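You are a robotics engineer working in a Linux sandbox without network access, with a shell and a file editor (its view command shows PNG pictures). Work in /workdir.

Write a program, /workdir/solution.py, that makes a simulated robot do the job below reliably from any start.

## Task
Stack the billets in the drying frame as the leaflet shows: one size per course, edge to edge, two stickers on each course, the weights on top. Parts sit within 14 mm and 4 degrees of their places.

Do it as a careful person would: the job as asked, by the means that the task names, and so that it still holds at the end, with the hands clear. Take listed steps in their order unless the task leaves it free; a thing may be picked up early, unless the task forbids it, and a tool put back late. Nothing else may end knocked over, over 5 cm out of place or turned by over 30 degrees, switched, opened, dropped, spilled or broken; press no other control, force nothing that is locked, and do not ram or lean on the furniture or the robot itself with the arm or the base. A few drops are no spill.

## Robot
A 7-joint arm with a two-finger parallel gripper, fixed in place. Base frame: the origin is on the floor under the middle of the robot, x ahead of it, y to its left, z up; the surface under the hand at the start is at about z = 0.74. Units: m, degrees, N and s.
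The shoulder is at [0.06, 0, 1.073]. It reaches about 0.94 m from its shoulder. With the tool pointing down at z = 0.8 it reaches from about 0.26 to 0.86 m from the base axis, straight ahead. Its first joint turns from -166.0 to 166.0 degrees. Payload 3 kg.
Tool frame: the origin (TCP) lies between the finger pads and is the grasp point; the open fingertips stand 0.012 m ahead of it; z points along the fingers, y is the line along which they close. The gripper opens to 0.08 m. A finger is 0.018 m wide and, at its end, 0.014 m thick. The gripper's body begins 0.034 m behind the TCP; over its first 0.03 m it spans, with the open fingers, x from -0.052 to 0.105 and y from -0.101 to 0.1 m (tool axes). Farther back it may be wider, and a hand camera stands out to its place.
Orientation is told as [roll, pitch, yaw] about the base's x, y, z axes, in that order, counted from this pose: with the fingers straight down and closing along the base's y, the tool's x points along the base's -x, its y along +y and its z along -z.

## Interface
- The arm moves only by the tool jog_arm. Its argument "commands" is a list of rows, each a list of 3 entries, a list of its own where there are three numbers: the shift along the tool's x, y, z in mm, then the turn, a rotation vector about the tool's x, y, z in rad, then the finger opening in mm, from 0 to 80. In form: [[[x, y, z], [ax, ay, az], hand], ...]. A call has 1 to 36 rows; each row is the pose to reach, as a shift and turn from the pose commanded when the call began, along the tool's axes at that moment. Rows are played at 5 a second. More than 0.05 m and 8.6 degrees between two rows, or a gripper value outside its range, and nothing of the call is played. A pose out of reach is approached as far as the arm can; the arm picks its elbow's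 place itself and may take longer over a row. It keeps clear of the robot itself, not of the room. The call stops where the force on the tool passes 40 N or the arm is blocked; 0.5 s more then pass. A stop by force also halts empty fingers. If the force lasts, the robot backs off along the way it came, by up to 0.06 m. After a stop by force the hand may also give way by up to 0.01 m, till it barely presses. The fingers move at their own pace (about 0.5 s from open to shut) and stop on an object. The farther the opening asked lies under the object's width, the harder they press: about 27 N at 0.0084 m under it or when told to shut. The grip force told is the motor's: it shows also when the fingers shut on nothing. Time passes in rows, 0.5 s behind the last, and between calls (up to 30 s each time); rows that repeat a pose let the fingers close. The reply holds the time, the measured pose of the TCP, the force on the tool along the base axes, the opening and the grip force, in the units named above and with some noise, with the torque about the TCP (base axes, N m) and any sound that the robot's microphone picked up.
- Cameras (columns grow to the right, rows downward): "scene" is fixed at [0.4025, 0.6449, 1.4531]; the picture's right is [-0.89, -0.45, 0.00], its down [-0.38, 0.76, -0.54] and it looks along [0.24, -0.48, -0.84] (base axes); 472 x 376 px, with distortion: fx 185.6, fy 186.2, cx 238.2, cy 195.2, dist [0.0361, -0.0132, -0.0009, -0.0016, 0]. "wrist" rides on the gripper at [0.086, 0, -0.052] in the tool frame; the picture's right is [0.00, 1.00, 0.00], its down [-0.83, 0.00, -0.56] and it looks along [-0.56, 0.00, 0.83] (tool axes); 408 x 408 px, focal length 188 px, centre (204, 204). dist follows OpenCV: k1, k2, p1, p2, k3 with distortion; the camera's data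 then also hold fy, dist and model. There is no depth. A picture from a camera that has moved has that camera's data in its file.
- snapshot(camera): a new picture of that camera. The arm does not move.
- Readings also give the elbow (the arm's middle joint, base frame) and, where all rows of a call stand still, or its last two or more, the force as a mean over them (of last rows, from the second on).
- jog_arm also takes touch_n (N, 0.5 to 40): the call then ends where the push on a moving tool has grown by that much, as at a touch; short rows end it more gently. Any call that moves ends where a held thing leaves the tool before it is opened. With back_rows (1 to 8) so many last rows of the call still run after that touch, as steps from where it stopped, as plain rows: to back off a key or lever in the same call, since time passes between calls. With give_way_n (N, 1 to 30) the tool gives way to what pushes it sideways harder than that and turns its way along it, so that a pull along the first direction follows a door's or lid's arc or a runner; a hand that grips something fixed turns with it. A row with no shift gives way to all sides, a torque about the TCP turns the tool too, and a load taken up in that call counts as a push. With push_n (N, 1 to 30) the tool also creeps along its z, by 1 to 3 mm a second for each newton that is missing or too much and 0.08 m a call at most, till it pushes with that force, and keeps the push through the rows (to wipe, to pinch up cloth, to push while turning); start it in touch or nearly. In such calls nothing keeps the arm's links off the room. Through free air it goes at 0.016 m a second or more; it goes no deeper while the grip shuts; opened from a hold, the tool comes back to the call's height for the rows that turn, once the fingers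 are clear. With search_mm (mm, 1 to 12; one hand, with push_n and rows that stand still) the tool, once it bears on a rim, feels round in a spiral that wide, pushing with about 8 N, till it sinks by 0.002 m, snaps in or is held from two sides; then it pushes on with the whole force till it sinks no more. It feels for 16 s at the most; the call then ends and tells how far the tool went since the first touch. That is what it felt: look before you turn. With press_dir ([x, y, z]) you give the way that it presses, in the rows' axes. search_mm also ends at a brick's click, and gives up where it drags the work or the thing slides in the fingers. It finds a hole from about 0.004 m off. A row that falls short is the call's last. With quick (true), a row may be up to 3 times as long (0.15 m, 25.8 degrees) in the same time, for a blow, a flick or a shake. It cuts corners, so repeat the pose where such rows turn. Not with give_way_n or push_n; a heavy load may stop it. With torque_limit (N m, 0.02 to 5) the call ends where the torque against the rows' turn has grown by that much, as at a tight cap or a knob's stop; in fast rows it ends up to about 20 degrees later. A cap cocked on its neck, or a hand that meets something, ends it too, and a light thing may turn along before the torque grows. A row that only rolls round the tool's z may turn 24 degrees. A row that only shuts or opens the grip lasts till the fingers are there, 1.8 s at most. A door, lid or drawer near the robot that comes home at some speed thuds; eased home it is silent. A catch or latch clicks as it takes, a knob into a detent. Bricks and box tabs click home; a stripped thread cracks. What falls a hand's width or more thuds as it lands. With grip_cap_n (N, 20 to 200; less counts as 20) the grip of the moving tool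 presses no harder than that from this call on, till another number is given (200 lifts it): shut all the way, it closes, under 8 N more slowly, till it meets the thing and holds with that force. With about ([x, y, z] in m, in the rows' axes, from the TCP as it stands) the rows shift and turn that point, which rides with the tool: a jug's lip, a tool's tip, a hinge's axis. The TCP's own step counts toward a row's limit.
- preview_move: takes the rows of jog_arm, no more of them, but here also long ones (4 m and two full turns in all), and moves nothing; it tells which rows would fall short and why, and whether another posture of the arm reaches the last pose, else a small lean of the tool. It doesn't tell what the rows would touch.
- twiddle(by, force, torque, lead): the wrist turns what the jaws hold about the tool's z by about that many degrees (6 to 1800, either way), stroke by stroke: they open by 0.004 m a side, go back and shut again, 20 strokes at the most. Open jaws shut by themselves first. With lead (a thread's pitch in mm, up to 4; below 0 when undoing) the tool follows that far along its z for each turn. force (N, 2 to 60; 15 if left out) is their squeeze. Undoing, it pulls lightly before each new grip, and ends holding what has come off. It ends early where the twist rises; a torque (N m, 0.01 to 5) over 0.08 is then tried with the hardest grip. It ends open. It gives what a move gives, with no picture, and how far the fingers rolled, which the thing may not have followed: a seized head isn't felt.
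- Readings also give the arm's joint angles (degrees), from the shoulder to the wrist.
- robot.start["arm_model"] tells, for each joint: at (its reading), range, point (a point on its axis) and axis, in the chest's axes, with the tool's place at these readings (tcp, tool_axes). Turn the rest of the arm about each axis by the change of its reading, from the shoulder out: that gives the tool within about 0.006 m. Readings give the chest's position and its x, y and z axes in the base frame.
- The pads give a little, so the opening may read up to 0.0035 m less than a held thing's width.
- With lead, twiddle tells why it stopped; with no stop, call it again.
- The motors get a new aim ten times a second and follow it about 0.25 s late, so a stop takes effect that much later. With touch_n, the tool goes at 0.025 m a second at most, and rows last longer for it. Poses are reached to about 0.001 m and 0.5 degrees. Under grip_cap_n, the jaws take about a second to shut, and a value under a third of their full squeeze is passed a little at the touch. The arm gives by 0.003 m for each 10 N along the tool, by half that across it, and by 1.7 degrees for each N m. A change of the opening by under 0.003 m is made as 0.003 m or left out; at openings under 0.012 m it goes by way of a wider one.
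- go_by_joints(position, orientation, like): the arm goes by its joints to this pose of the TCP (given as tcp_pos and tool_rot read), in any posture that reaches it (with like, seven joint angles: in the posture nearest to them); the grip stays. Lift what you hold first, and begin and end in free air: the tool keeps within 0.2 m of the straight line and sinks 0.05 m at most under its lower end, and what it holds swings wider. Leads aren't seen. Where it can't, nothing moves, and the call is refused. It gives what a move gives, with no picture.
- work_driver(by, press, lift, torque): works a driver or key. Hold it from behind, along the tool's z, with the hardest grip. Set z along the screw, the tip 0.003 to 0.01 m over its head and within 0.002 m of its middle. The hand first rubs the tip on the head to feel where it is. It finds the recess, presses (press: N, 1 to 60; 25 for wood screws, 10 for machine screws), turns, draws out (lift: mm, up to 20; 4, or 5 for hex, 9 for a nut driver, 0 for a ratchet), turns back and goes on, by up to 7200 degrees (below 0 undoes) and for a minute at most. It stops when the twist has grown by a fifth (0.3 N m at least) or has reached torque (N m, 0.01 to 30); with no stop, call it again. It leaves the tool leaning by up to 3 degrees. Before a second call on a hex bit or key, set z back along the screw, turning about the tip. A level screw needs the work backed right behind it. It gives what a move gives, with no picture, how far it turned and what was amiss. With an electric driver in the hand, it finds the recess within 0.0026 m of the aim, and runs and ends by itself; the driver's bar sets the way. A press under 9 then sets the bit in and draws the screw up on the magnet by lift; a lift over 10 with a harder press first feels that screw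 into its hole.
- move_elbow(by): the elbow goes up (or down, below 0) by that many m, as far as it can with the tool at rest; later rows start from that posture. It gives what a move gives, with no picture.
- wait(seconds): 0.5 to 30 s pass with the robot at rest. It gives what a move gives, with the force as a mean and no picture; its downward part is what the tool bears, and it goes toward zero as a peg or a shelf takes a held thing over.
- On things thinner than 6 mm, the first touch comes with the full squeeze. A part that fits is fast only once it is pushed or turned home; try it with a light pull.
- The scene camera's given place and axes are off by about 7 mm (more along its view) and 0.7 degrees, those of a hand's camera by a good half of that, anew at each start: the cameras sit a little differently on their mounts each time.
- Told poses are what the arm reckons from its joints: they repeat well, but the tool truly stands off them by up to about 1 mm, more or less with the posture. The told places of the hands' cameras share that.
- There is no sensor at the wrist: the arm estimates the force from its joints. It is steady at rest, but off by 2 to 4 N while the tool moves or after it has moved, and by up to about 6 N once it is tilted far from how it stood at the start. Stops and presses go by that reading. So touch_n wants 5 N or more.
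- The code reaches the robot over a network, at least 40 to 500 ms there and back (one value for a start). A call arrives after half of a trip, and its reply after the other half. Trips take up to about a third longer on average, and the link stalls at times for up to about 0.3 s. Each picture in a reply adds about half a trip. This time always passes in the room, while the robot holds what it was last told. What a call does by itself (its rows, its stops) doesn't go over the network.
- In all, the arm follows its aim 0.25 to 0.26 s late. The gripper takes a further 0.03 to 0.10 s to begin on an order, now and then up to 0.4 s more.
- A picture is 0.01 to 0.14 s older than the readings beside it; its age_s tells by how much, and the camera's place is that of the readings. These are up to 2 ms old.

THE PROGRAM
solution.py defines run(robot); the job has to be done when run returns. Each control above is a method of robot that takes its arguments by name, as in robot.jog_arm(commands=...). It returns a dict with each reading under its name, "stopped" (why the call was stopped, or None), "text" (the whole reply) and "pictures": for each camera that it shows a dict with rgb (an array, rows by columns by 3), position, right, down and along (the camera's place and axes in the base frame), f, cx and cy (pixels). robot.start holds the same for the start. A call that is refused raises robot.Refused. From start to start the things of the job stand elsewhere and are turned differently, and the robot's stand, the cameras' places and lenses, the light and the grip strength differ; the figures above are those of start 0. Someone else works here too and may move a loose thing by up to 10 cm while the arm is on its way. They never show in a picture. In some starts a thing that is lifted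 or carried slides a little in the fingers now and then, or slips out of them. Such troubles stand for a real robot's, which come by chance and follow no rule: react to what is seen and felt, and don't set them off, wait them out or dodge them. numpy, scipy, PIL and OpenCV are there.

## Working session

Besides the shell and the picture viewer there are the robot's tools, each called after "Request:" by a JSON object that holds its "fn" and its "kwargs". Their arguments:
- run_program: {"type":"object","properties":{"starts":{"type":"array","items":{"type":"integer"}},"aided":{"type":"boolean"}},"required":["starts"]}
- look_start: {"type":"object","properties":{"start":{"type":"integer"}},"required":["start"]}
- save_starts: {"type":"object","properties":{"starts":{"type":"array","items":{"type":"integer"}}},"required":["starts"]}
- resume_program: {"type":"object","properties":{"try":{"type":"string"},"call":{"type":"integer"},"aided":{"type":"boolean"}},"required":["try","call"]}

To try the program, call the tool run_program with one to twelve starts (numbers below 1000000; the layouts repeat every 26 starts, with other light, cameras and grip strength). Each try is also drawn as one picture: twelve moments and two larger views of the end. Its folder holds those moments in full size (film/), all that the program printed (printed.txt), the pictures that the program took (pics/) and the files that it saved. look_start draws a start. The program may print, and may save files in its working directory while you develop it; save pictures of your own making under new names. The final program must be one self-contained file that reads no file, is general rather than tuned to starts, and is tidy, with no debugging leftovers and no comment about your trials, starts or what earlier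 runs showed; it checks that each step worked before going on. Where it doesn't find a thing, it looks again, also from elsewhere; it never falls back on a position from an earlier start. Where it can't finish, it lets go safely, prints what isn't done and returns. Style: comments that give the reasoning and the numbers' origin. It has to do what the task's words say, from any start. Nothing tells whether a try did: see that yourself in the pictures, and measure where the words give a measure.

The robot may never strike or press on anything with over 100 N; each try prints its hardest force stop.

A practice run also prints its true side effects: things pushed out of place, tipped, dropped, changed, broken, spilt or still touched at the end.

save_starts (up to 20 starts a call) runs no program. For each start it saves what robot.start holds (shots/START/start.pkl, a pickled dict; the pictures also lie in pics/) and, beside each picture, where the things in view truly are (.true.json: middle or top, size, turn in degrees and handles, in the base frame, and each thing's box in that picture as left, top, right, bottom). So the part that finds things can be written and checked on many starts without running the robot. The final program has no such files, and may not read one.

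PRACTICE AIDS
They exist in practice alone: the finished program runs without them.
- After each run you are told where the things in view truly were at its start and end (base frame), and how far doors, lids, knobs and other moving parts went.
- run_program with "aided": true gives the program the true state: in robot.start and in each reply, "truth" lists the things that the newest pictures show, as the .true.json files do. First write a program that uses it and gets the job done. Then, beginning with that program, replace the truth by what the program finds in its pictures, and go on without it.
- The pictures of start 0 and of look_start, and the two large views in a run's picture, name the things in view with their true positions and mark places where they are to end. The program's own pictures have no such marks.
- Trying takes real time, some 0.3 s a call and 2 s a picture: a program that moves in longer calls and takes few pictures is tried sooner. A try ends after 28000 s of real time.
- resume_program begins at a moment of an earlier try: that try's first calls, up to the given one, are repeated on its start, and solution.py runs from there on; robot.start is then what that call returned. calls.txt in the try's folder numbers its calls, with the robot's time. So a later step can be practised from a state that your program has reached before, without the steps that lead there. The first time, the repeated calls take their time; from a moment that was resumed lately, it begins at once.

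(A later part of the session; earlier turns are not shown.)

```bash
cd /workdir && cat src/h_work.py
```

```text
# ---------------------------------------------------------------------------------- stacking

COURSE_START = -POST_Y + POST[0] / 2 + 0.003  # a course is begun 3 mm from the posts on one side
FINGER_GAP = 0.018  # a billet is set down this far from its neighbour: a finger and its way to open


class Stacker(Workplace):
    """Carries out the planner's moves."""

    def layer(self, kind):
        """The parts of this kind that lie uppermost in the stack."""
        return list(itertools.takewhile(lambda part: part.kind == kind, self.stack[::-1]))[::-1]

    def across(self, part, y):
        """The shift across the frame that brings the part's middle to this y."""
        return self.frame.axes[:, 1] * (y - self.frame.local(part.centre)[1])

    def landing(self):
        """Where the next part is set down. A course starts at the posts, to leave room for a finger."""
        place = places(self.frame)[len(self.stack)]
        if place.kind not in BILLETS:
            return place
        laid = len(self.layer(place.kind))
        return place.shifted(self.across(place, COURSE_START + (laid + 0.5) * place.size[1] + (FINGER_GAP if laid else 0)))

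    def lower(self, goal):
        """Goes straight down to the goal, by feel from where anything comes near. Returns how far it stopped short."""
        arm = self.arm
        near = self.fixtures() + self.stack
        hand = goal.fingers(arm.finger_gap) + goal.body() + arm.carried(goal)
        free = next((up for up in np.arange(0.035, 0.25, 0.02) if gap([box.shifted(up * UP) for box in hand], near, RISE) > 0.012), 0.25)
        if goal.centre[2] + free < arm.pose.centre[2] - 0.01:
            arm.line(goal.shifted(free * UP))
        elif np.linalg.norm((goal.centre - arm.pose.centre)[:2]) > 0.0007:
            arm.line(goal.at_height(arm.pose.centre[2]))
        touched = arm.feel(goal, force=8, step=0.004)
        return arm.pose.centre[2] - goal.centre[2] if touched else 0

    def lift(self):
        """Goes straight up. The first 30 mm are slow, and end whatever press the arm still holds."""
        arm = self.arm
        if arm.pose.centre[2] < CRUISE - 0.04:
            stopped = arm.jog([arm.pose.shifted(up * UP) for up in (0.004, 0.012, 0.022, 0.03)])
            if stopped:
                raise Trouble(stopped)
        arm.line(arm.pose.at_height(max(CRUISE, arm.pose.centre[2])))

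    def locate(self, move, least):
        """The move for its part as it is seen now."""
        others = [part for part in self.loose if part is not move.part] + self.clutter()
        view = self.look()
        seen, hits = refit([view], move.part, others, (8, 4, 2.5))
        keep("locate", view, move.part, others)  # DEV
        note(" see", (move.part.local(seen.centre) * 1e3)[:2], np.degrees(wrap(seen.yaw - move.part.yaw)), hits)  # DEV
        if hits < least:
            raise Trouble(f"a {move.part.kind} is not where it was")
        self.loose[self.loose.index(move.part)] = seen
        return move.for_part(seen)

    def approach(self, move):
        """Brings the hand just over the part. It looks from high up and, as things get moved, again from close by."""
        self.arm.opening = OPEN
        self.travel(move.pose.at_height(CRUISE))
        move = self.locate(move, 0.6)
        if self.lower(move.pose.shifted(0.08 * UP)):
            raise Trouble("the hand met something over the part")
        return self.locate(move, 0.3)

    def pick(self, move):
        move = self.approach(move)
        arm, width = self.arm, move.part.size[1]
        around = [part for part in self.loose if part is not move.part] + self.stack + self.fixtures()
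        arm.set_opening(width + 2 * np.clip(gap(move.pose.fingers(width), around, RISE) / 2, SLACK, 0.008))
        if self.lower(move.pose) > 0.002:
            raise Trouble("a finger came down on something")
        arm.set_opening(0)
        note(" grip", arm.finger_gap * 1e3, arm.reply["gripper_force"])  # DEV
        if not -0.0035 < arm.finger_gap - width < 0.002:
            raise Trouble(f"the fingers did not close on the {move.part.kind}")
        self.loose.remove(move.part)
        arm.take(move.part)
        self.taken = move
        if move.part.kind not in BILLETS: keep("gripped", self.look(), arm.carried(arm.pose)[0], self.stack)  # DEV
        self.lift()
        return move

    def set_down(self, pose):
        """Lowers the held part till it rests, lets go and lifts the hand. It may have slid 13 mm in the grip."""
        arm = self.arm
        if self.lower(pose.shifted(0.013 * UP)) > 0.002 or not arm.feel(pose.shifted(-0.005 * UP), step=0.0015):
            raise Trouble("the part did not come to rest where it should")
        note(" down", (arm.pose.centre - pose.centre) * 1e3)  # DEV
        arm.set_opening(arm.finger_gap + 0.005)
        arm.held = None
        self.lift()

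    def carry(self, move):
        put = self.pick(move).put(move.goal, self.fixtures())
        self.travel(put.pose.at_height(CRUISE))
        self.set_down(put.pose)
        self.loose.append(move.goal)

    def drag(self, move):
        arm, shift = self.arm, move.shift
        move = self.approach(move)
        arm.set_opening(move.opening)
        if self.lower(move.pose.shifted(0.004 * UP)) or not arm.feel(move.pose.shifted(-0.005 * UP), step=0.0015):
            raise Trouble(f"the fingers did not meet the {move.part.kind}'s top")
        note(" top", (arm.pose.centre - move.pose.centre) * 1e3)  # DEV
        start, count = arm.pose, int(np.linalg.norm(shift) / 0.0065) + 1
        path = [start] * 4 + [start.shifted(shift * k / count) for k in range(1, count + 1)]
        arm.jog(path[:34] + path[-1:] * 2, push_n=18 if move.part.kind == "weight" else 8,
                press_dir=(-UP @ start.axes).tolist())
        note(" dragged", (arm.pose.centre - start.centre - shift) * 1e3, arm.reply["wrist_force"], arm.reply["stopped"])  # DEV
        self.loose[self.loose.index(move.part)] = move.part.shifted((arm.pose.centre - start.centre) * (1, 1, 0))
        self.lift()

    def push(self, billet, shift):
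        """Shoves a billet of the top course, and with it those that it meets."""
        arm = self.arm
        move = next(pushes(billet, shift, self.room() + frame_posts(self.frame)), None)
        if not move:
            raise Trouble("there is no room to push the billet")
        arm.opening = move.opening
        self.travel(move.pose.at_height(CRUISE))
        if self.lower(move.pose) > 0.003:
            raise Trouble("a finger came down on the stack")
        end = move.pose.shifted(move.shift)
        arm.feel(end, force=10, step=0.002)
        short = (end.centre - arm.pose.centre) @ unit(shift)
        note(" push", short * 1e3, np.array(arm.reply["wrist_force"]) @ unit(shift), bool(arm.reply["stopped"]))  # DEV
        arm.line(arm.pose.shifted(-0.004 * unit(shift)))
        self.lift()
        if short > 0.003:
            raise Trouble("the billet would not slide")

    def close_course(self):
        """Pushes the last billet up to its neighbour, and a full course to the middle of the frame."""
        if not self.stack or self.stack[-1].kind not in BILLETS:
            return
        course = self.layer(self.stack[-1].kind)
        last = course[-1]
        shift = self.across(last, self.frame.local(course[0].centre)[1] + (len(course) - 1) * last.size[1])
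        if np.linalg.norm(shift) > 0.002:
            self.push(last, shift)
            self.stack[-1] = last.shifted(shift)
        shift = self.across(course[0], (1 - len(course)) / 2 * last.size[1])
        if len(course) == dict(LAYERS)[last.kind] and np.linalg.norm(shift) > 0.002:
            self.push(course[0], shift)
            self.stack[-len(course):] = [billet.shifted(shift) for billet in self.stack[-len(course):]]
            self.arm.set_opening(OPEN); self.travel(Pose((*self.frame.centre[:2], 1.0), self.arm.pose.heading, 0.2)); keep("course", self.look(), last, self.stack); true(self.stack[-len(course):])  # DEV

    def stack_part(self, move):
        arm, landing = self.arm, move.goal
        put = self.pick(move).put(landing, self.fixtures())
        if not put:
            raise Trouble("the hold does not serve for stacking")
        self.travel(put.pose.at_height(CRUISE))
        keep("held", self.look(), arm.carried(arm.pose)[0], self.stack); true(arm.carried(arm.pose))  # DEV
        if landing.kind in BILLETS:
            # Past the post tops it keeps 8 mm farther from them than where it lands.
            inward = -0.008 * np.sign(self.frame.local(landing.centre)[1]) * self.frame.axes[:, 1]
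            if self.lower(put.pose.shifted(inward + 0.028 * UP)):
                raise Trouble("the billet met something over the stack")
        if landing.kind == "weight":  # DEV
            for up in (0.036, 0.022):  # DEV
                note(" thread", self.lower(put.pose.shifted(up * UP)), arm.reply["wrist_force"]); keep("thread", self.look(), arm.carried(arm.pose)[0], self.stack)  # DEV
        self.set_down(put.pose)
        self.stack.append(landing)
        keep("placed", self.look(), landing, self.stack); true([landing])  # DEV

    def step(self):
        self.close_course()
        move = Planner(self).next_move(self.landing())
        note(len(self.stack), move.action, move.part.kind[:3], tuple(int(v * 1e3) for v in move.part.centre[:2]), round(np.degrees(move.pose.pitch)), "t%d" % self.arm.reply["clock"])  # DEV
        {"drag": self.drag, "carry": self.carry, "stack": self.stack_part}[move.action](move)

    def work(self):
        self.first_survey()
        while len(self.stack) < len(places(self.frame)):
            try:
                self.step()
            except Trouble as trouble:
                note("TROUBLE", str(trouble)[:60], self.arm.pose.centre * 1e3, self.arm.reply["wrist_force"], self.arm.reply["clock"], [k for k in self.arm.reply["text"].split("\n") if "heard" in k or "sound" in k or "reach" in k])  # DEV
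                self.recover()

    def recover(self):
        """Frees the hand, puts a held part back where it came from, and maps the bench anew."""
        arm = self.arm
        if arm.held and arm.finger_gap < 0.008:
            arm.held = None
        elif not arm.held and arm.finger_gap > arm.opening + 0.003:
            arm.set_opening(arm.finger_gap + 0.006)
        self.lift()
        if arm.held:
            self.travel(self.taken.pose.at_height(CRUISE))
            self.lower(self.taken.pose)
            arm.set_opening(arm.finger_gap + 0.005)
            arm.held = None
            self.lift()
        arm.opening = OPEN
        self.resurvey()
        self.troubles = getattr(self, "troubles", 0) + 1  # DEV
        if self.troubles > 5: raise SystemExit  # DEV


def run(robot):
    Stacker(robot).work()
```

```bash
cd /workdir && cat src/c_vision.py src/d_find.py
```

```text
# ----------------------------------------------------------------------------------- vision

# The wrist camera's nominal place and axes (right, down, along) in the tool frame.
CAMERA_AT = np.array([0.086, 0.0, -0.0515])
CAMERA_AXES = np.array([[0, -0.8269, -0.5623], [1, 0, 0], [0, -0.5623, 0.8269]])

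# Maps of the bench: 2 mm cells, rows along the base's y and columns along its x.
CELL = 0.002
MAP_ORIGIN = np.array([-0.5, -1.2])
MAP_SHAPE = (1200, 900)


def to_cells(points):
    return (np.asarray(points)[..., :2] - MAP_ORIGIN) / CELL


def from_cells(cells):
    return np.asarray(cells) * CELL + MAP_ORIGIN


def fill(image, points, value=1):
    """Fills the convex hull of the points, which are given to a fraction of a pixel."""
    hull = cv2.convexHull(np.round(np.clip(points, -30000, 30000) * 8).astype(np.int32))
    cv2.fillConvexPoly(image, hull, value, shift=3)


def footprints(boxes):
    image = np.zeros(MAP_SHAPE, np.uint8)
    for box in boxes:
        fill(image, to_cells(box.corners()))
    return image > 0


def sample(image, pixels, outside):
    grid = pixels.reshape(len(pixels), -1, 2).astype(np.float32)
    values = cv2.remap(image, grid, None, cv2.INTER_LINEAR, borderValue=outside)
    return values.reshape(pixels.shape[:-1])


class View:
    """One wrist picture. `mount` corrects the camera's told place and axes, in its own axes."""

    def __init__(self, picture, opening, mount):
        red, green, blue = picture["rgb"].astype(np.float32).transpose(2, 0, 1)
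        # Everything on the bench is warmer than its blue top. The difference gives the sharpest
        # edges; the ratio is the same in shade and in light.
        self.warmth = red - blue
        self.tint = cv2.GaussianBlur(100 * (red - blue) / (red + blue + 40), (0, 0), 0.5)
        self.yellow = 100 * (2 * green - red - blue) / (red + green + blue + 60)
        # Red against the bench's own blue: about 1 on wood and 0.2 on steel.
        self.light = np.minimum(red / np.percentile(blue[self.tint <= np.percentile(self.tint, 15)], 50), 1)
        self.colours = [red, green, blue]
        self.focal = picture["f"]
        self.middle = np.array([picture["cx"], picture["cy"]]) - 0.5
        self.told_eye = np.array(picture["position"])
        told = np.column_stack([picture["right"], picture["down"], picture["along"]])
        self.told_axes = Rotation.from_matrix(told).as_matrix()
        axes = self.told_axes @ CAMERA_AXES.T
        self.tool = Box(self.told_eye - axes @ CAMERA_AT, axes, (0, 0, 0))
        self.opening = opening
        self.set_mount(mount)

    def set_mount(self, mount):
        self.eye = self.told_eye + self.told_axes @ mount[:3]
        self.axes = self.told_axes @ Rotation.from_rotvec(mount[3:]).as_matrix()

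    def project(self, points):
        local = (points - self.eye) @ self.axes
        return local[..., :2] / np.maximum(local[..., 2:], 1e-3) * self.focal + self.middle

    def hidden(self, boxes=()):
        """Pixels that the hand or one of the boxes covers."""
        half = self.opening / 2
        hand = [self.tool.inside(0, 0, -0.043, size=(0.066, 0.2, 0.022))]
        for side in (-1, 1):
            hand.append(self.tool.inside(0, side * (half + 0.007), 0, size=(0.03, 0.026, 0.036)))
            hand.append(self.tool.inside(0, side * (half + 0.018), -0.022, size=(0.03, 0.03, 0.036)))
        image = np.zeros(self.tint.shape, np.uint8)
        for box in [*hand, *boxes]:
            # A box that reaches behind the camera is cut off 10 mm before it.
            corners = box.corners()
            depth = (corners - self.eye) @ self.axes[:, 2:] - 0.01
            if depth.max() > 0:
                a, b = np.nonzero((depth > 0) & (depth.T <= 0))
                cuts = (corners[b] * depth[a] - corners[a] * depth[b]) / (depth[a] - depth[b])
                fill(image, self.project(np.vstack([corners[depth[:, 0] > 0], cuts])))
        return image

    def from_above(self, image, height):
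        """The image laid on the map at this height; NaN where it is seen too flatly or not at all."""
        lens = np.array([[self.focal, 0, self.middle[0]], [0, self.focal, self.middle[1]], [0, 0, 1]])
        plane = np.column_stack([(CELL, 0, 0), (0, CELL, 0), (*MAP_ORIGIN, height) - self.eye])
        laid = cv2.warpPerspective(image, lens @ self.axes.T @ plane, MAP_SHAPE[::-1],
                                   flags=cv2.INTER_LINEAR | cv2.WARP_INVERSE_MAP, borderValue=np.nan)
        near = np.zeros(MAP_SHAPE, np.uint8)
        radius = int(1.5 * (self.eye[2] - height) / CELL)
        cv2.circle(near, tuple(int(v) for v in to_cells(self.eye)), radius, 1, -1)
        laid[near == 0] = np.nan
        return laid


def maps(views, feature, boxes=(), heights=(0.004, 0.011)):
    """A feature as each view sees it at these heights over the bench, but for what the boxes hide."""
    for view in views:
        image = np.where(view.hidden(boxes), np.nan, getattr(view, feature)).astype(np.float32)
        for height in heights:
            yield view.from_above(image, TABLE + height)


def carve(*arguments, **options):
    """The least value that any view sees at each cell of the map.

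    A part hides the blue behind it in some views only, so the least tint leaves its footprint.
    Two heights within the thinnest part trim both its near and its far side.
    """
    return functools.reduce(np.fmin, maps(*arguments, **options))


def blend(*arguments, **options):
    """The mean over the views at each cell of the map: it evens out glare and the arm's shadow."""
    total = count = 0
    for laid in maps(*arguments, **options):
        total, count = total + np.nan_to_num(laid), count + np.isfinite(laid)
    return (total / np.maximum(count, 1)).astype(np.float32)


def outline(box, eye):
    """Points 8 mm apart on the edges that bound the box as the eye sees it, with their axes.

    The points are given in half sizes of the box.
    """
    seen = box.local(eye) / (box.size / 2)
    points, along = [], []
    for k in range(3):
        i, j = (k + 1) % 3, (k + 2) % 3
        steps = np.linspace(-1, 1, 2 * max(int(box.size[k] / 0.008), 2) + 1)[1::2]
        for a, b in itertools.product((-1, 1), repeat=2):
            if (a * seen[i] > 1) != (b * seen[j] > 1):
                edge = np.empty((len(steps), 3))
                edge[:, i], edge[:, j], edge[:, k] = a, b, steps
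                points.append(edge)
                along += [k] * len(steps)
    return np.vstack(points), np.array(along)


def find_edges(view, box, others, reach):
    """Seeks the step from warm to blue within `reach` pixels of the box's outline.

    Returns, for each outline point in plain view: its place on the box, the pixel of the step,
    the outward normal and whether there is a step at all.
    """
    local, along = outline(box, view.eye)
    points = box.at(local)
    pixels = view.project(points)
    tangent = view.project(points + 1e-3 * box.axes.T[along]) - pixels
    tangent /= np.linalg.norm(tangent, axis=1, keepdims=True) + 1e-9
    normal = tangent[:, ::-1] * (1, -1)
    inward = view.project(box.at(local * np.eye(3)[along]))
    normal *= np.sign(((pixels - inward) * normal).sum(1))[:, None]

    def across(steps):
        return pixels[:, None] + np.asarray(steps)[:, None] * normal[:, None]

    steps = np.arange(-reach - 1, reach + 1.01, 0.5)
    profile = np.mean([sample(view.warmth, across(steps) + k * tangent[:, None], np.nan) for k in (-1.5, 0, 1.5)], axis=0)
    covered = sample(view.hidden(others).astype(np.float32), across([-2, 0, 2, 3.5]), 1).max(1)
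    plain = (covered < 0.1) & np.isfinite(profile).all(1) & ((points - view.eye) @ view.axes[:, 2] > 0.02)
    drop = np.nan_to_num(profile[:, :-4] - profile[:, 4:])
    best = np.clip(drop.argmax(1), 1, drop.shape[1] - 2)
    before, peak, after = (drop[np.arange(len(best)), best + d] for d in (-1, 0, 1))
    offset = steps[best + 2] + 0.25 * (before - after) / np.minimum(before - 2 * peak + after, -1e-6)
    offset += 0.4  # the shade at a thing's foot puts the step this far inside its true outline
    # 5 grey levels stand out of the grain; scratches and shadows dim the blue by less than a fifth.
    blue = -np.nan_to_num(profile[np.arange(len(best)), best + 4])
    found = (peak > np.maximum(5, 0.2 * blue)) & (peak >= before) & (peak >= after)
    return local[plain], (pixels + offset[:, None] * normal)[plain], normal[plain], found[plain]


def fit_edges(views, build, start, others, reaches):
    """Adjusts the numbers from which `build` makes boxes till their outlines lie on the edges.

    Returns the numbers and, for each outline point in plain view, its miss in pixels and whether
    it lies on an end.
    """
    numbers = np.array(start, float)
    for reach in reaches:
        boxes = build(numbers)
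        edges = [(view, i, *find_edges(view, box, boxes[:i] + boxes[i + 1:] + others, reach))
                 for view in views for i, box in enumerate(boxes)]
        found = np.concatenate([edge[5] for edge in edges] + [np.zeros(0, bool)])
        if found.sum() < 12:
            return numbers, np.array([np.inf]), np.array([False])

        def misses(trial):
            boxes = build(trial)
            return np.concatenate([
                ((view.project(boxes[i].at(local)) - pixels) * normal).sum(1)
                for view, i, local, pixels, normal, _ in edges])

        # The weak pull towards the start holds what the edges in view leave open.
        numbers = least_squares(lambda trial: np.r_[misses(trial)[found], 20 * (trial - start)], numbers,
                                loss="cauchy", f_scale=max(reach / 5, 1.2), x_scale=1e-3, max_nfev=15).x
    ends = np.concatenate([abs(edge[2][:, 0]) == 1 for edge in edges])
    return numbers, np.where(found, abs(misses(numbers)), np.inf), ends


BLUE = -24  # the bench's tint is -35 to -50, that of all else over -15
LEAST_PATCH = 300  # cells; a quarter of a sticker


def opened(mask, width):
    """The mask without what is narrower than so many cells."""
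    return cv2.morphologyEx(mask.astype(np.uint8), cv2.MORPH_OPEN, np.ones((width, width)))


def largest_patch(mask, join):
    """Map points of the largest patch in the mask; gaps up to `join` wide do not part it."""
    width = int(join / CELL) + 1
    mask = opened(mask, 3)
    count, labels = cv2.connectedComponents(cv2.dilate(mask, np.ones((width, width))))
    if count < 2:
        return np.zeros((0, 2))
    largest = np.bincount(labels[mask > 0]).argmax()
    return from_cells(np.argwhere((labels == largest) & (mask > 0))[:, ::-1])


def enclose(points):
    """The smallest flat rectangle round the points."""
    (x, y), size, angle = cv2.minAreaRect(points.astype(np.float32))
    return flat(x, y, np.radians(angle), size)


def find_bench(tint):
    """The bench top as a flat box whose x points away from the robot, or None."""
    blue = largest_patch(tint < BLUE, join=0)
    if len(blue) * CELL ** 2 < 0.15:
        return None
    seen = enclose(blue)
    ahead = min(seen.yaw + np.arange(4) * np.pi / 2, key=lambda yaw: -seen.centre @ turn("z", yaw)[:, 0])
    axes = turn("z", ahead)
    local = blue @ axes[:2, :2]
    rim = 0.005  # the blue is worn off at least this far all round
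    (front, right), left = local.min(0) - rim, local[:, 1].max() + rim
    x, y, _ = axes @ (front + BENCH[0] / 2, (left + right) / 2, 0)
    return flat(x, y, ahead, (BENCH[0], left - right))


def find_frame(views):
    """The frame to about a centimetre and a quarter turn, or None."""
    yellow = largest_patch(carve(views, "yellow", heights=[0.015]) > 4, join=0.03)  # wood and bench stay under 0
    if len(yellow) < 100:
        return None
    seen = enclose(yellow)
    return flat(*seen.centre[:2], seen.yaw) if np.all(abs(seen.size[:2] - 0.24) < 0.04) else None


def calibrate(views, rough):
    """Fits the frame's pose and the camera's mount together. Returns both and the share of hits.

    The frame is nearly square, so both quarter turns are tried: only one puts the high bearers
    where the pictures show them.
    """
    def build(numbers):
        for view in views:
            view.set_mount(numbers[3:])
        return frame_pieces(flat(*numbers[:3]))

    fits = []
    for yaw in (rough.yaw, rough.yaw + np.pi / 2):
        numbers = np.r_[rough.centre[:2], yaw, np.zeros(6)]
        for reaches in ((12, 8), (5, 3, 2.5)):
            posts = [post.grown(0.003) for post in frame_posts(flat(*numbers[:3]))]
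            numbers, misses, _ = fit_edges(views, build, numbers, posts, reaches)
        fits.append((flat(*numbers[:3]), numbers[3:], np.mean(misses < 1)))
    return max(fits, key=lambda fit: fit[2])


def leaflet_box(x, y, yaw):
    """The board whose lower edge has its middle at x, y."""
    axes = turn("z", yaw) @ turn("y", LEAFLET_LEAN - np.pi / 2)
    return Box((x, y, TABLE) + axes[:, 0] * LEAFLET[0] / 2, axes, (*LEAFLET, 0.004))


def find_leaflet(views, bench, tint):
    """The leaflet's board, or None. Its foot is the nearest broad band on the bench with no blue."""
    cells = np.argwhere(footprints([bench.inside(0.18, 0, 0, size=(0.36, 1.0, 0))]))[:, ::-1]
    depth = (from_cells(cells) - bench.centre[:2]) @ bench.axes[:2, 0]
    gain = np.full(MAP_SHAPE, -1, np.float32)
    gain[cells[:, 1], cells[:, 0]] = np.where(tint[cells[:, 1], cells[:, 0]] > BLUE, 1 - 2 * depth, -1)
    _, band = max((best_cover(gain, cells, bench.yaw + swing, (0.08, LEAFLET[1], 0))
                   for swing in np.radians(np.arange(-20, 21))), key=lambda cover: cover[0])
    foot = band.point(-0.04, 0, 0)
    near = [view for view in views if np.linalg.norm((view.eye - foot)[:2]) < 0.5]
    numbers, *_ = fit_edges(near, lambda n: [leaflet_box(*n)], (*foot[:2], band.yaw), [], (6, 3))
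    # A part beside the foot can draw the band sideways, so the side edges are sought along it.
    board = leaflet_box(*numbers)
    aside = max((step * board.axes[:, 1] for step in np.arange(-0.1, 0.1, 0.005)),
                key=lambda by: sum(find_edges(view, board.shifted(by), [], 3)[3].sum() for view in near))
    numbers, misses, _ = fit_edges(near, lambda n: [leaflet_box(*n)], numbers + (*aside[:2], 0), [], (5, 3))
    return leaflet_box(*numbers) if np.mean(misses < 1.5) > 0.5 else None


def patches(mask):
    contours = cv2.findContours(mask, cv2.RETR_EXTERNAL, cv2.CHAIN_APPROX_NONE)[0]
    return [contour for contour in contours if cv2.contourArea(contour) > LEAST_PATCH]


def propose_parts(tint, light, ground, wanted):
    """Rough boxes of the wanted kinds that cover the patches on the open ground which are not blue."""
    ground = ground & np.isfinite(tint)
    over = np.nan_to_num(tint - np.median(tint[ground & (tint < BLUE)]))
    # Shaded gaps between parts read up to 15 over the plain blue, the black weights 20 or more. Steel
    # is also dark (0.6 at most, with its sheen) over a patch larger than any knot in the wood.
    steel = np.zeros(MAP_SHAPE, np.uint8)
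    cv2.drawContours(steel, patches(opened(ground & (over > 17) & (light < 0.78), 6)), -1, 1, -1)
    # The edge of wood lies halfway between it and the blue beside it.
    level = np.maximum(cv2.blur(cv2.dilate(over, np.ones((9, 9))), (3, 3)), 22)
    wood = opened(ground & (over > 0.55 * level) & (cv2.dilate(steel, np.ones((3, 3))) == 0), 4)
    boxes = []
    for dark, contour in [(dark, contour) for dark, mask in ((True, steel), (False, wood)) for contour in patches(mask)]:
        # A box gains by this patch and loses by blue; hidden ground and other patches hardly count.
        gain = np.where(ground, np.clip(3 * (over / level - 0.5), -1, -0.1), -0.1).astype(np.float32)
        cv2.drawContours(gain, [contour], 0, 1, -1)
        kinds = [kind for kind in wanted if (kind == "weight") == dark]
        corners = cv2.approxPolyDP(contour, 3, True)[:, 0]
        yaws = [np.arctan2(*side[::-1]) for side in corners - np.roll(corners, 1, 0) if np.hypot(*side) > 25]
        yaws += [enclose(from_cells(contour[:, 0])).yaw + k * np.pi / 2 for k in (0, 1)]
        while kinds:
            gain[footprints([box.grown(0.004) for box in boxes]) & (gain > 0)] = -0.1
            score, box = max((best_cover(gain, contour[:, 0], yaw, SIZES[kind], kind)
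                              for yaw in yaws for kind in kinds), key=lambda cover: cover[0])
            if score < LEAST_PATCH:
                break
            boxes.append(box)
    return boxes


def best_cover(gain, cells, yaw, size, kind=None):
    """The box of this size and direction, near these cells, that holds the most gain."""
    axes = turn("z", yaw)[:2, :2]
    span = [int(round(length / CELL)) for length in size[:2]]
    corner = (cells @ axes).min(0) - span
    shape = (cells @ axes).max(0) + span - corner
    turned = cv2.warpAffine(gain, np.c_[axes, axes @ corner], tuple(int(n) for n in shape),
                            flags=cv2.INTER_LINEAR | cv2.WARP_INVERSE_MAP)
    _, score, _, place = cv2.minMaxLoc(cv2.boxFilter(turned, -1, span, normalize=False))
    return score, Box.lying(*from_cells(axes @ (corner + place)), yaw, size, kind)


def nearest_views(views, box, count=6):
    return sorted(views, key=lambda view: np.linalg.norm(view.project(box.centre) - (204, 150))
                  + 300 * np.linalg.norm(view.eye - box.centre))[:count]


def refit(views, part, others, reaches=(5, 2.5)):
    """The part moved in its plane to where the pictures show it, and the share of hits.

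    A part that lies off along its length still shows its sides, so the ends in view have to show
    too. A weight's hole, 20 mm from its end, can pass for that end, hence the further tries.
    """
    def build(numbers):
        return [Box((*numbers[:2], part.centre[2]), turn("z", numbers[2]), part.size, part.kind)]

    fits = []
    for along in (0, 0.018, -0.018):
        numbers, misses, ends = fit_edges(views, build, (*part.point(along, 0, 0)[:2], part.yaw), others, reaches)
        end_hits = np.mean(misses[ends] < 2) if ends.sum() > 2 else 0.5
        fits.append((build(numbers)[0], np.mean(misses < 2) if end_hits > 0.4 else 0))
        if end_hits > 0.8 and fits[-1][1] > fits[0][1] - 0.05:
            return fits[-1]
    return fits[0]


def classify(views, rough, others):
    """The part that a rough box stands for, by its measured size. It may lie on its side."""
    numbers, *_ = fit_edges(views, lambda n: [Box.lying(*n[:3], n[3:])],
                           (*rough.centre[:2], rough.yaw, *rough.size), others, (6, 4, 2.5))
    # Widths are measured to 1 mm, heights to 2 mm and lengths, with an end hidden, to 10 mm.
    poses = [(kind, size) for kind, (length, width, height) in SIZES.items()
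             if (kind == "weight") == (rough.kind == "weight")
             for size in ((length, width, height), (length, height, width))]
    kind, size = min(poses, key=lambda pose: np.linalg.norm((numbers[3:] - pose[1]) / (10, 1, 2)))
    return refit(views, Box.lying(*numbers[:3], size, kind), others, (3, 2.5))


def find_parts(views, ground, fixed, wanted):
    """The parts that lie flat on the open ground; `wanted` counts how many of each kind there are."""
    tint, light = carve(views, "tint", fixed), blend(views, "light", fixed, [0.014])
    parts = []
    # A later round looks at what is left over, for the kinds that are still missing.
    for _ in range(3):
        missing = wanted - Counter(part.kind for part in parts)
        if not missing:
            break
        rough = propose_parts(tint, light, ground & ~footprints([part.grown(0.005) for part in parts]), missing)
        for box in rough:
            others = fixed + parts + [other for other in rough if other is not box]
            part, hits = classify(nearest_views(views, box), box, others)
            if hits > 0.7 and gap([part], parts) > -0.004:
                parts.append(part)
    return parts


def measure_held(view, weight):
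    """A held weight as it lies now, having slid or turned in the fingers; None if its hole is not seen.

    The fingers fix its sides. How far apart these look gives its depth and tilt, and the hole
    under the camera then gives its place along its length.
    """
    def build(sink, tilt, aside=0, swing=0):
        return Box(weight.point(0, aside, -sink), weight.axes @ turn("y", tilt) @ turn("z", swing), weight.size, weight.kind)

    def steps(pixels):
        """The change of colour along each row of pixels, over two pixels."""
        colours = np.array([sample(image, pixels, np.nan) for image in view.colours])
        return np.nan_to_num(np.linalg.norm(colours[..., 4:] - colours[..., :-4], axis=0))

    near = np.sign(weight.local(view.eye)[0])
    rim = np.array([(near * along, side, 1) for along in np.linspace(0.3, 0.75, 25) for side in (-1, 1)])
    offsets = np.arange(-8, 8.1, 0.5)
    numbers = np.zeros(4)
    for _ in range(2):
        rows = view.project(build(*numbers).at(rim))[:, None] + offsets[:, None] * (1, 0)
        edges = rows[np.arange(len(rim)), steps(rows).argmax(1) + 2, 0]
        numbers = least_squares(lambda trial: view.project(build(*trial).at(rim))[:, 0] - edges, numbers,
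                                loss="cauchy", x_scale=1e-3).x
    seen = build(*numbers)
    along = np.arange(0.082, 0.12, 0.0002)
    change = steps(view.project(np.array([[seen.point(near * x, y, weight.size[2] / 2) for x in along]
                                          for y in (-0.001, 0, 0.001)]))).mean(0)
    hole = along[change.argmax() + 2]
    note(" held", numbers[[0, 2]] * 1e3, np.degrees(numbers[[1, 3]]), hole * 1e3, change.max(), np.median(change))  # DEV
    if change.max() < 5 * np.median(change):
        return None
    return build(*numbers[:2]).shifted(seen.axes[:, 0] * near * (hole - (POST_Y - HOLE / 2)))
```

```bash
cd /workdir && cat dev/lib.py dev/ed.py dev/sim.py dev/log.py dev/t8.py dev/t9.py; ls; ls tries 2>/dev/null | tail -20
```

```text
import glob,pickle,time,sys
for f in sorted(glob.glob('/workdir/src/*.py')): exec(compile(open(f).read(),f,'exec'))
def load(n): return pickle.load(open(sorted(glob.glob(f'/workdir/runs/*_start{n}/survey.pkl'))[-1],'rb'))
STARTS=[0,2,4,5,6,7,12,13,16,17,19,23]
def tbox(t):
    s=t['size'];return Box(t['centre'],turn('z',np.radians(t['yaw']+90)),(s[1],s[0],s[2]),t['name'].replace('short ',''))
def show(ims,cols,path='/workdir/v/a.png',scale=1):
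    h=max(i.shape[0] for i in ims);w=max(i.shape[1] for i in ims)
    ims=[cv2.copyMakeBorder(i,0,h-i.shape[0],0,w-i.shape[1],0) for i in ims];ims+=[ims[0]*0]*(-len(ims)%cols)
    cv2.imwrite(path,cv2.resize(np.vstack([np.hstack(ims[i:i+cols]) for i in range(0,len(ims),cols)]),None,fx=scale,fy=scale,interpolation=cv2.INTER_AREA if scale<1 else cv2.INTER_CUBIC))
def col(m,lo,hi):
    o=cv2.applyColorMap(np.clip((np.nan_to_num(m)-lo)/(hi-lo)*255,0,255).astype('u1'),cv2.COLORMAP_TURBO);o[np.isnan(m)]=0;return o
def world(n,cls=None):
    d=pickle.load(open('/workdir/dev/worlds.pkl','rb'))[n];cls=cls or Workplace;w=cls.__new__(cls)
    w.bench,w.leaflet,w.frame=[Box(*d[k]) for k in('bench','leaflet','frame')];w.loose=[Box(*p) for p in d['loose']];w.mount=d['mount'];return w
def sketch(w,extra=(),S=300,title=''):
    im=np.full((int(1.1*S),int(1.55*S),3),255,'u1');b=w.bench
    px=lambda P:(np.c_[.775-b.local(P)[:,1],.45-b.local(P)[:,0]]*S*8).astype('i4')
    def dr(x,c,f=True):
        h=cv2.convexHull(px(x.corners()));cv2.fillConvexPoly(im,h,c,cv2.LINE_AA,3) if f else cv2.polylines(im,[h],True,c,1,cv2.LINE_AA,3)
    dr(b,(240,215,190));dr(w.leaflet,(200,200,200))
    for x in frame_pieces(w.frame): dr(x,(0,190,230) if x.size[2]>.02 else (150,230,250))
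    C={'square billet':(60,60,200),'narrow billet':(60,160,60),'wide billet':(200,90,60),'sticker':(170,60,170),'weight':(0,0,0)}
    for x in w.loose: dr(x,C[x.kind])
    cv2.circle(im,tuple(int(v) for v in px(SHOULDER[None])[0]),int(.793*S*8),(120,120,120),1,cv2.LINE_AA,3)
    for x,c in extra: dr(x,c,False)
    cv2.putText(im,title,(3,18),0,.6,(0,0,0),2);return im
def note(*a): pass
def keep(*a): pass
def unplain(x):
    if isinstance(x,tuple) and x and isinstance(x[0],str) and x[0]=='view': v=View(*x[1:]);v.rgb=x[1]['rgb'];return v
    if isinstance(x,tuple) and x and isinstance(x[0],str) and x[0]=='box': return Box(*x[1:])
    if isinstance(x,list): return [unplain(y) for y in x]
    return x
def kept(run,tags=None):
    f=open(sorted(glob.glob(f'/workdir/runs/{run}*/keep.pkl'),key=len)[0],'rb')
    while True:
        try: t,a,w=pickle.load(f)
        except Exception: return
        if not tags or t in tags: yield t,unplain(a),unplain(w)
def drawn(v,boxes=(),k=1,gain=1,c=(0,0,255)):
    im=cv2.resize(np.clip(v.rgb[...,::-1]*float(gain),0,255).astype('u1'),None,fx=k,fy=k,interpolation=cv2.INTER_CUBIC)
    for b in boxes:
        for q in v.project(b.at(outline(b,v.eye)[0])):
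            if abs(q).max()<500: cv2.circle(im,tuple(int(x) for x in (q+.5)*k),1,c,-1)
    return im
def true(*a): pass
def edit(f,*pairs):
    f='/workdir/src/'+f;s=open(f).read()
    for a,b in pairs:
        if isinstance(a,tuple): a=s[s.index(a[0]):s.index(a[1],s.index(a[0])) if a[1] else None]
        assert s.count(a)==1,(s.count(a),a)
        s=s.replace(a,b)
    open(f,'w').write(s)
exec(open('/workdir/dev/lib.py').read())
from multiprocessing import Pool
AB={'square billet':'Q','narrow billet':'N','wide billet':'W','sticker':'s','weight':'G'}
def landing_of(w):
    P=places(w.frame);n=len(w.stack);p=P[n]
    if p.kind not in BILLETS: return p
    row=[q for q in P if q.kind==p.kind];k=row.index(p)
    y=-.097+(k+.5)*p.size[1]+(.017 if k else 0)
    return p.shifted(w.frame.axes[:,1]*(y-w.frame.local(p.centre)[1]))
def sim(a):
    n,seed=a;rng=np.random.default_rng(seed*100+n)
    w=world(n);w.stack=[];log='';t0=time.time();tmax=0;left=3 if seed else 0
    if w.frame.axes[:,1]@(w.bench.axes[:,0])<0: w.frame=flat(*w.frame.centre[:2],w.frame.yaw+np.pi)
    for it in range(45):
        if len(w.stack)==20: break
        t=time.time();m=Planner(w).next_move(landing_of(w));tmax=max(tmax,time.time()-t)
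        if m is None: break
        if left and rng.random()<.15:
            for _ in range(50):
                q=Box.lying(*(m.part.centre+direction(rng.random()*6.3)*rng.uniform(.04,.1))[:2],m.part.yaw+rng.normal()*.1,m.part.size,m.part.kind)
                if w.holds(q) and gap([q],[o for o in w.loose if o is not m.part]+w.fixtures()+w.stack)>0 and np.hypot(*(q.centre-SHOULDER)[:2])<.88:
                    w.loose[w.loose.index(m.part)]=q;log+='!';left-=1;break
            continue
        w.loose.remove(m.part)
        if m.action=='stack': w.stack.append(m.goal);log+=AB[m.part.kind]
        else: w.loose.append(m.goal);log+=' %s%s '%({'drag':'d','carry':'c'}[m.action],AB[m.part.kind])+('' if m.action=="carry" else '%d/%d '%(1e3*np.linalg.norm(m.goal.centre-m.part.centre),np.degrees(m.pose.pitch)))
    ok=len(w.stack)==20
    return ok,'%d/%d %s %s (%.0fs max %.0f)'%(n,seed,'ok' if ok else 'FAIL',log.replace('  ',' '),time.time()-t0,tmax),sketch(w,[(b,(0,0,255)) for b in w.stack],S=260,title='%d/%d'%a),w
if __name__=='__main__':
    seeds=eval(sys.argv[1]);ns=eval(sys.argv[2]) if len(sys.argv)>2 else range(26);bad=[]
    with Pool(2) as p:
        for ok,s,im,w in p.imap(sim,[(n,k) for k in seeds for n in ns]):
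            if not ok or len(seeds)==1: print(s,flush=True)
            if not ok: bad.append(im);pickle.dump(w,open('/tmp/fail%s.pkl'%s.split()[0].replace('/','_'),'wb'))
    print(len(bad),'failed')
    if bad: show(bad[:12],4)
import sys,re,glob
for r in sys.argv[1:]:
  for f in sorted(glob.glob(f'/workdir/runs/{r}/log.txt')):
    print('==',f.split('/')[-2])
    for l in open(f).read().split('\n'):
        def see(m):
            v=[float(x) for x in m.groups()]
            return '' if abs(v[0])<3 and abs(v[1])<3 and abs(v[2])<1 and v[3]>.85 else m.group(0)
        l=re.sub(r' see \((\S+) (\S+)\) (\S+) (\S+)',see,l)
        l=re.sub(r' grip \S+ \S+','',l)
        l=re.sub(r' down \((\S+) (\S+) (\S+)\)',lambda m:'' if abs(float(m.group(3)))<1.5 else ' down '+m.group(3),l)
        l=re.sub(r' push (\S+) (\S+) False',lambda m:'' if abs(float(m.group(1)))<1.5 else m.group(0),l)
        l=re.sub(r' T \((\S+) (\S+) (\S+)\) (\S+)',lambda m:'' if max(abs(int(x)) for x in m.groups())<3 and abs(int(m.group(4)))<2 else m.group(0),l)
        l=re.sub(r' q \(.*?\) \S+','',l)
        if re.fullmatch(r'\d+ (stack|carry) \w+ \(\S+ \S+\) \S+ t\d+',l): print(l.split()[1][0]+l.split()[2][:2],end=' ')
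        elif l: print('\n'+l[:300],end=' ')
    print()
exec(open('/workdir/dev/lib.py').read())
def note(*a): print(*[np.round(x,1) if not isinstance(x,str) else x for x in a])
for r in ['022_start0','022_start12','019_start10','019_start1']:
    for t,a,w in kept(r,['thread','held','gripped']):
        if a[1].kind=='weight':
            pitch=np.degrees(np.arccos(-a[0].tool.axes[2,2]))
            if pitch>20: print(r,t,round(pitch),end=' ');measure_held(a[0],a[1])
exec(open('/workdir/dev/lib.py').read())
for r in ['022_start0','022_start12','022_start1']:
    o=[]
    for t,(v,held,stack),(frame,bench,leaflet,loose) in kept(r,['held']):
        others=[held.grown(.004)]+[b.grown((.004,.003,0)) for b in stack]+loose+[p.grown(.003) for p in frame_posts(frame)]
        n,m,_=fit_edges([v],lambda n:frame_pieces(flat(*n)),(*frame.centre[:2],frame.yaw),others,(6,3))
        d=frame.local(np.r_[n[:2],0])*1e3
        o.append('%d:%d %.2f (%.0f %.0f %.1f)'%(len(stack),len(m),np.mean(m<2),d[0],d[1],np.degrees(n[2]-frame.yaw)))
    print(r,'; '.join(o))
dev
pics
runs
shots
solution.py
src
start0
v
```

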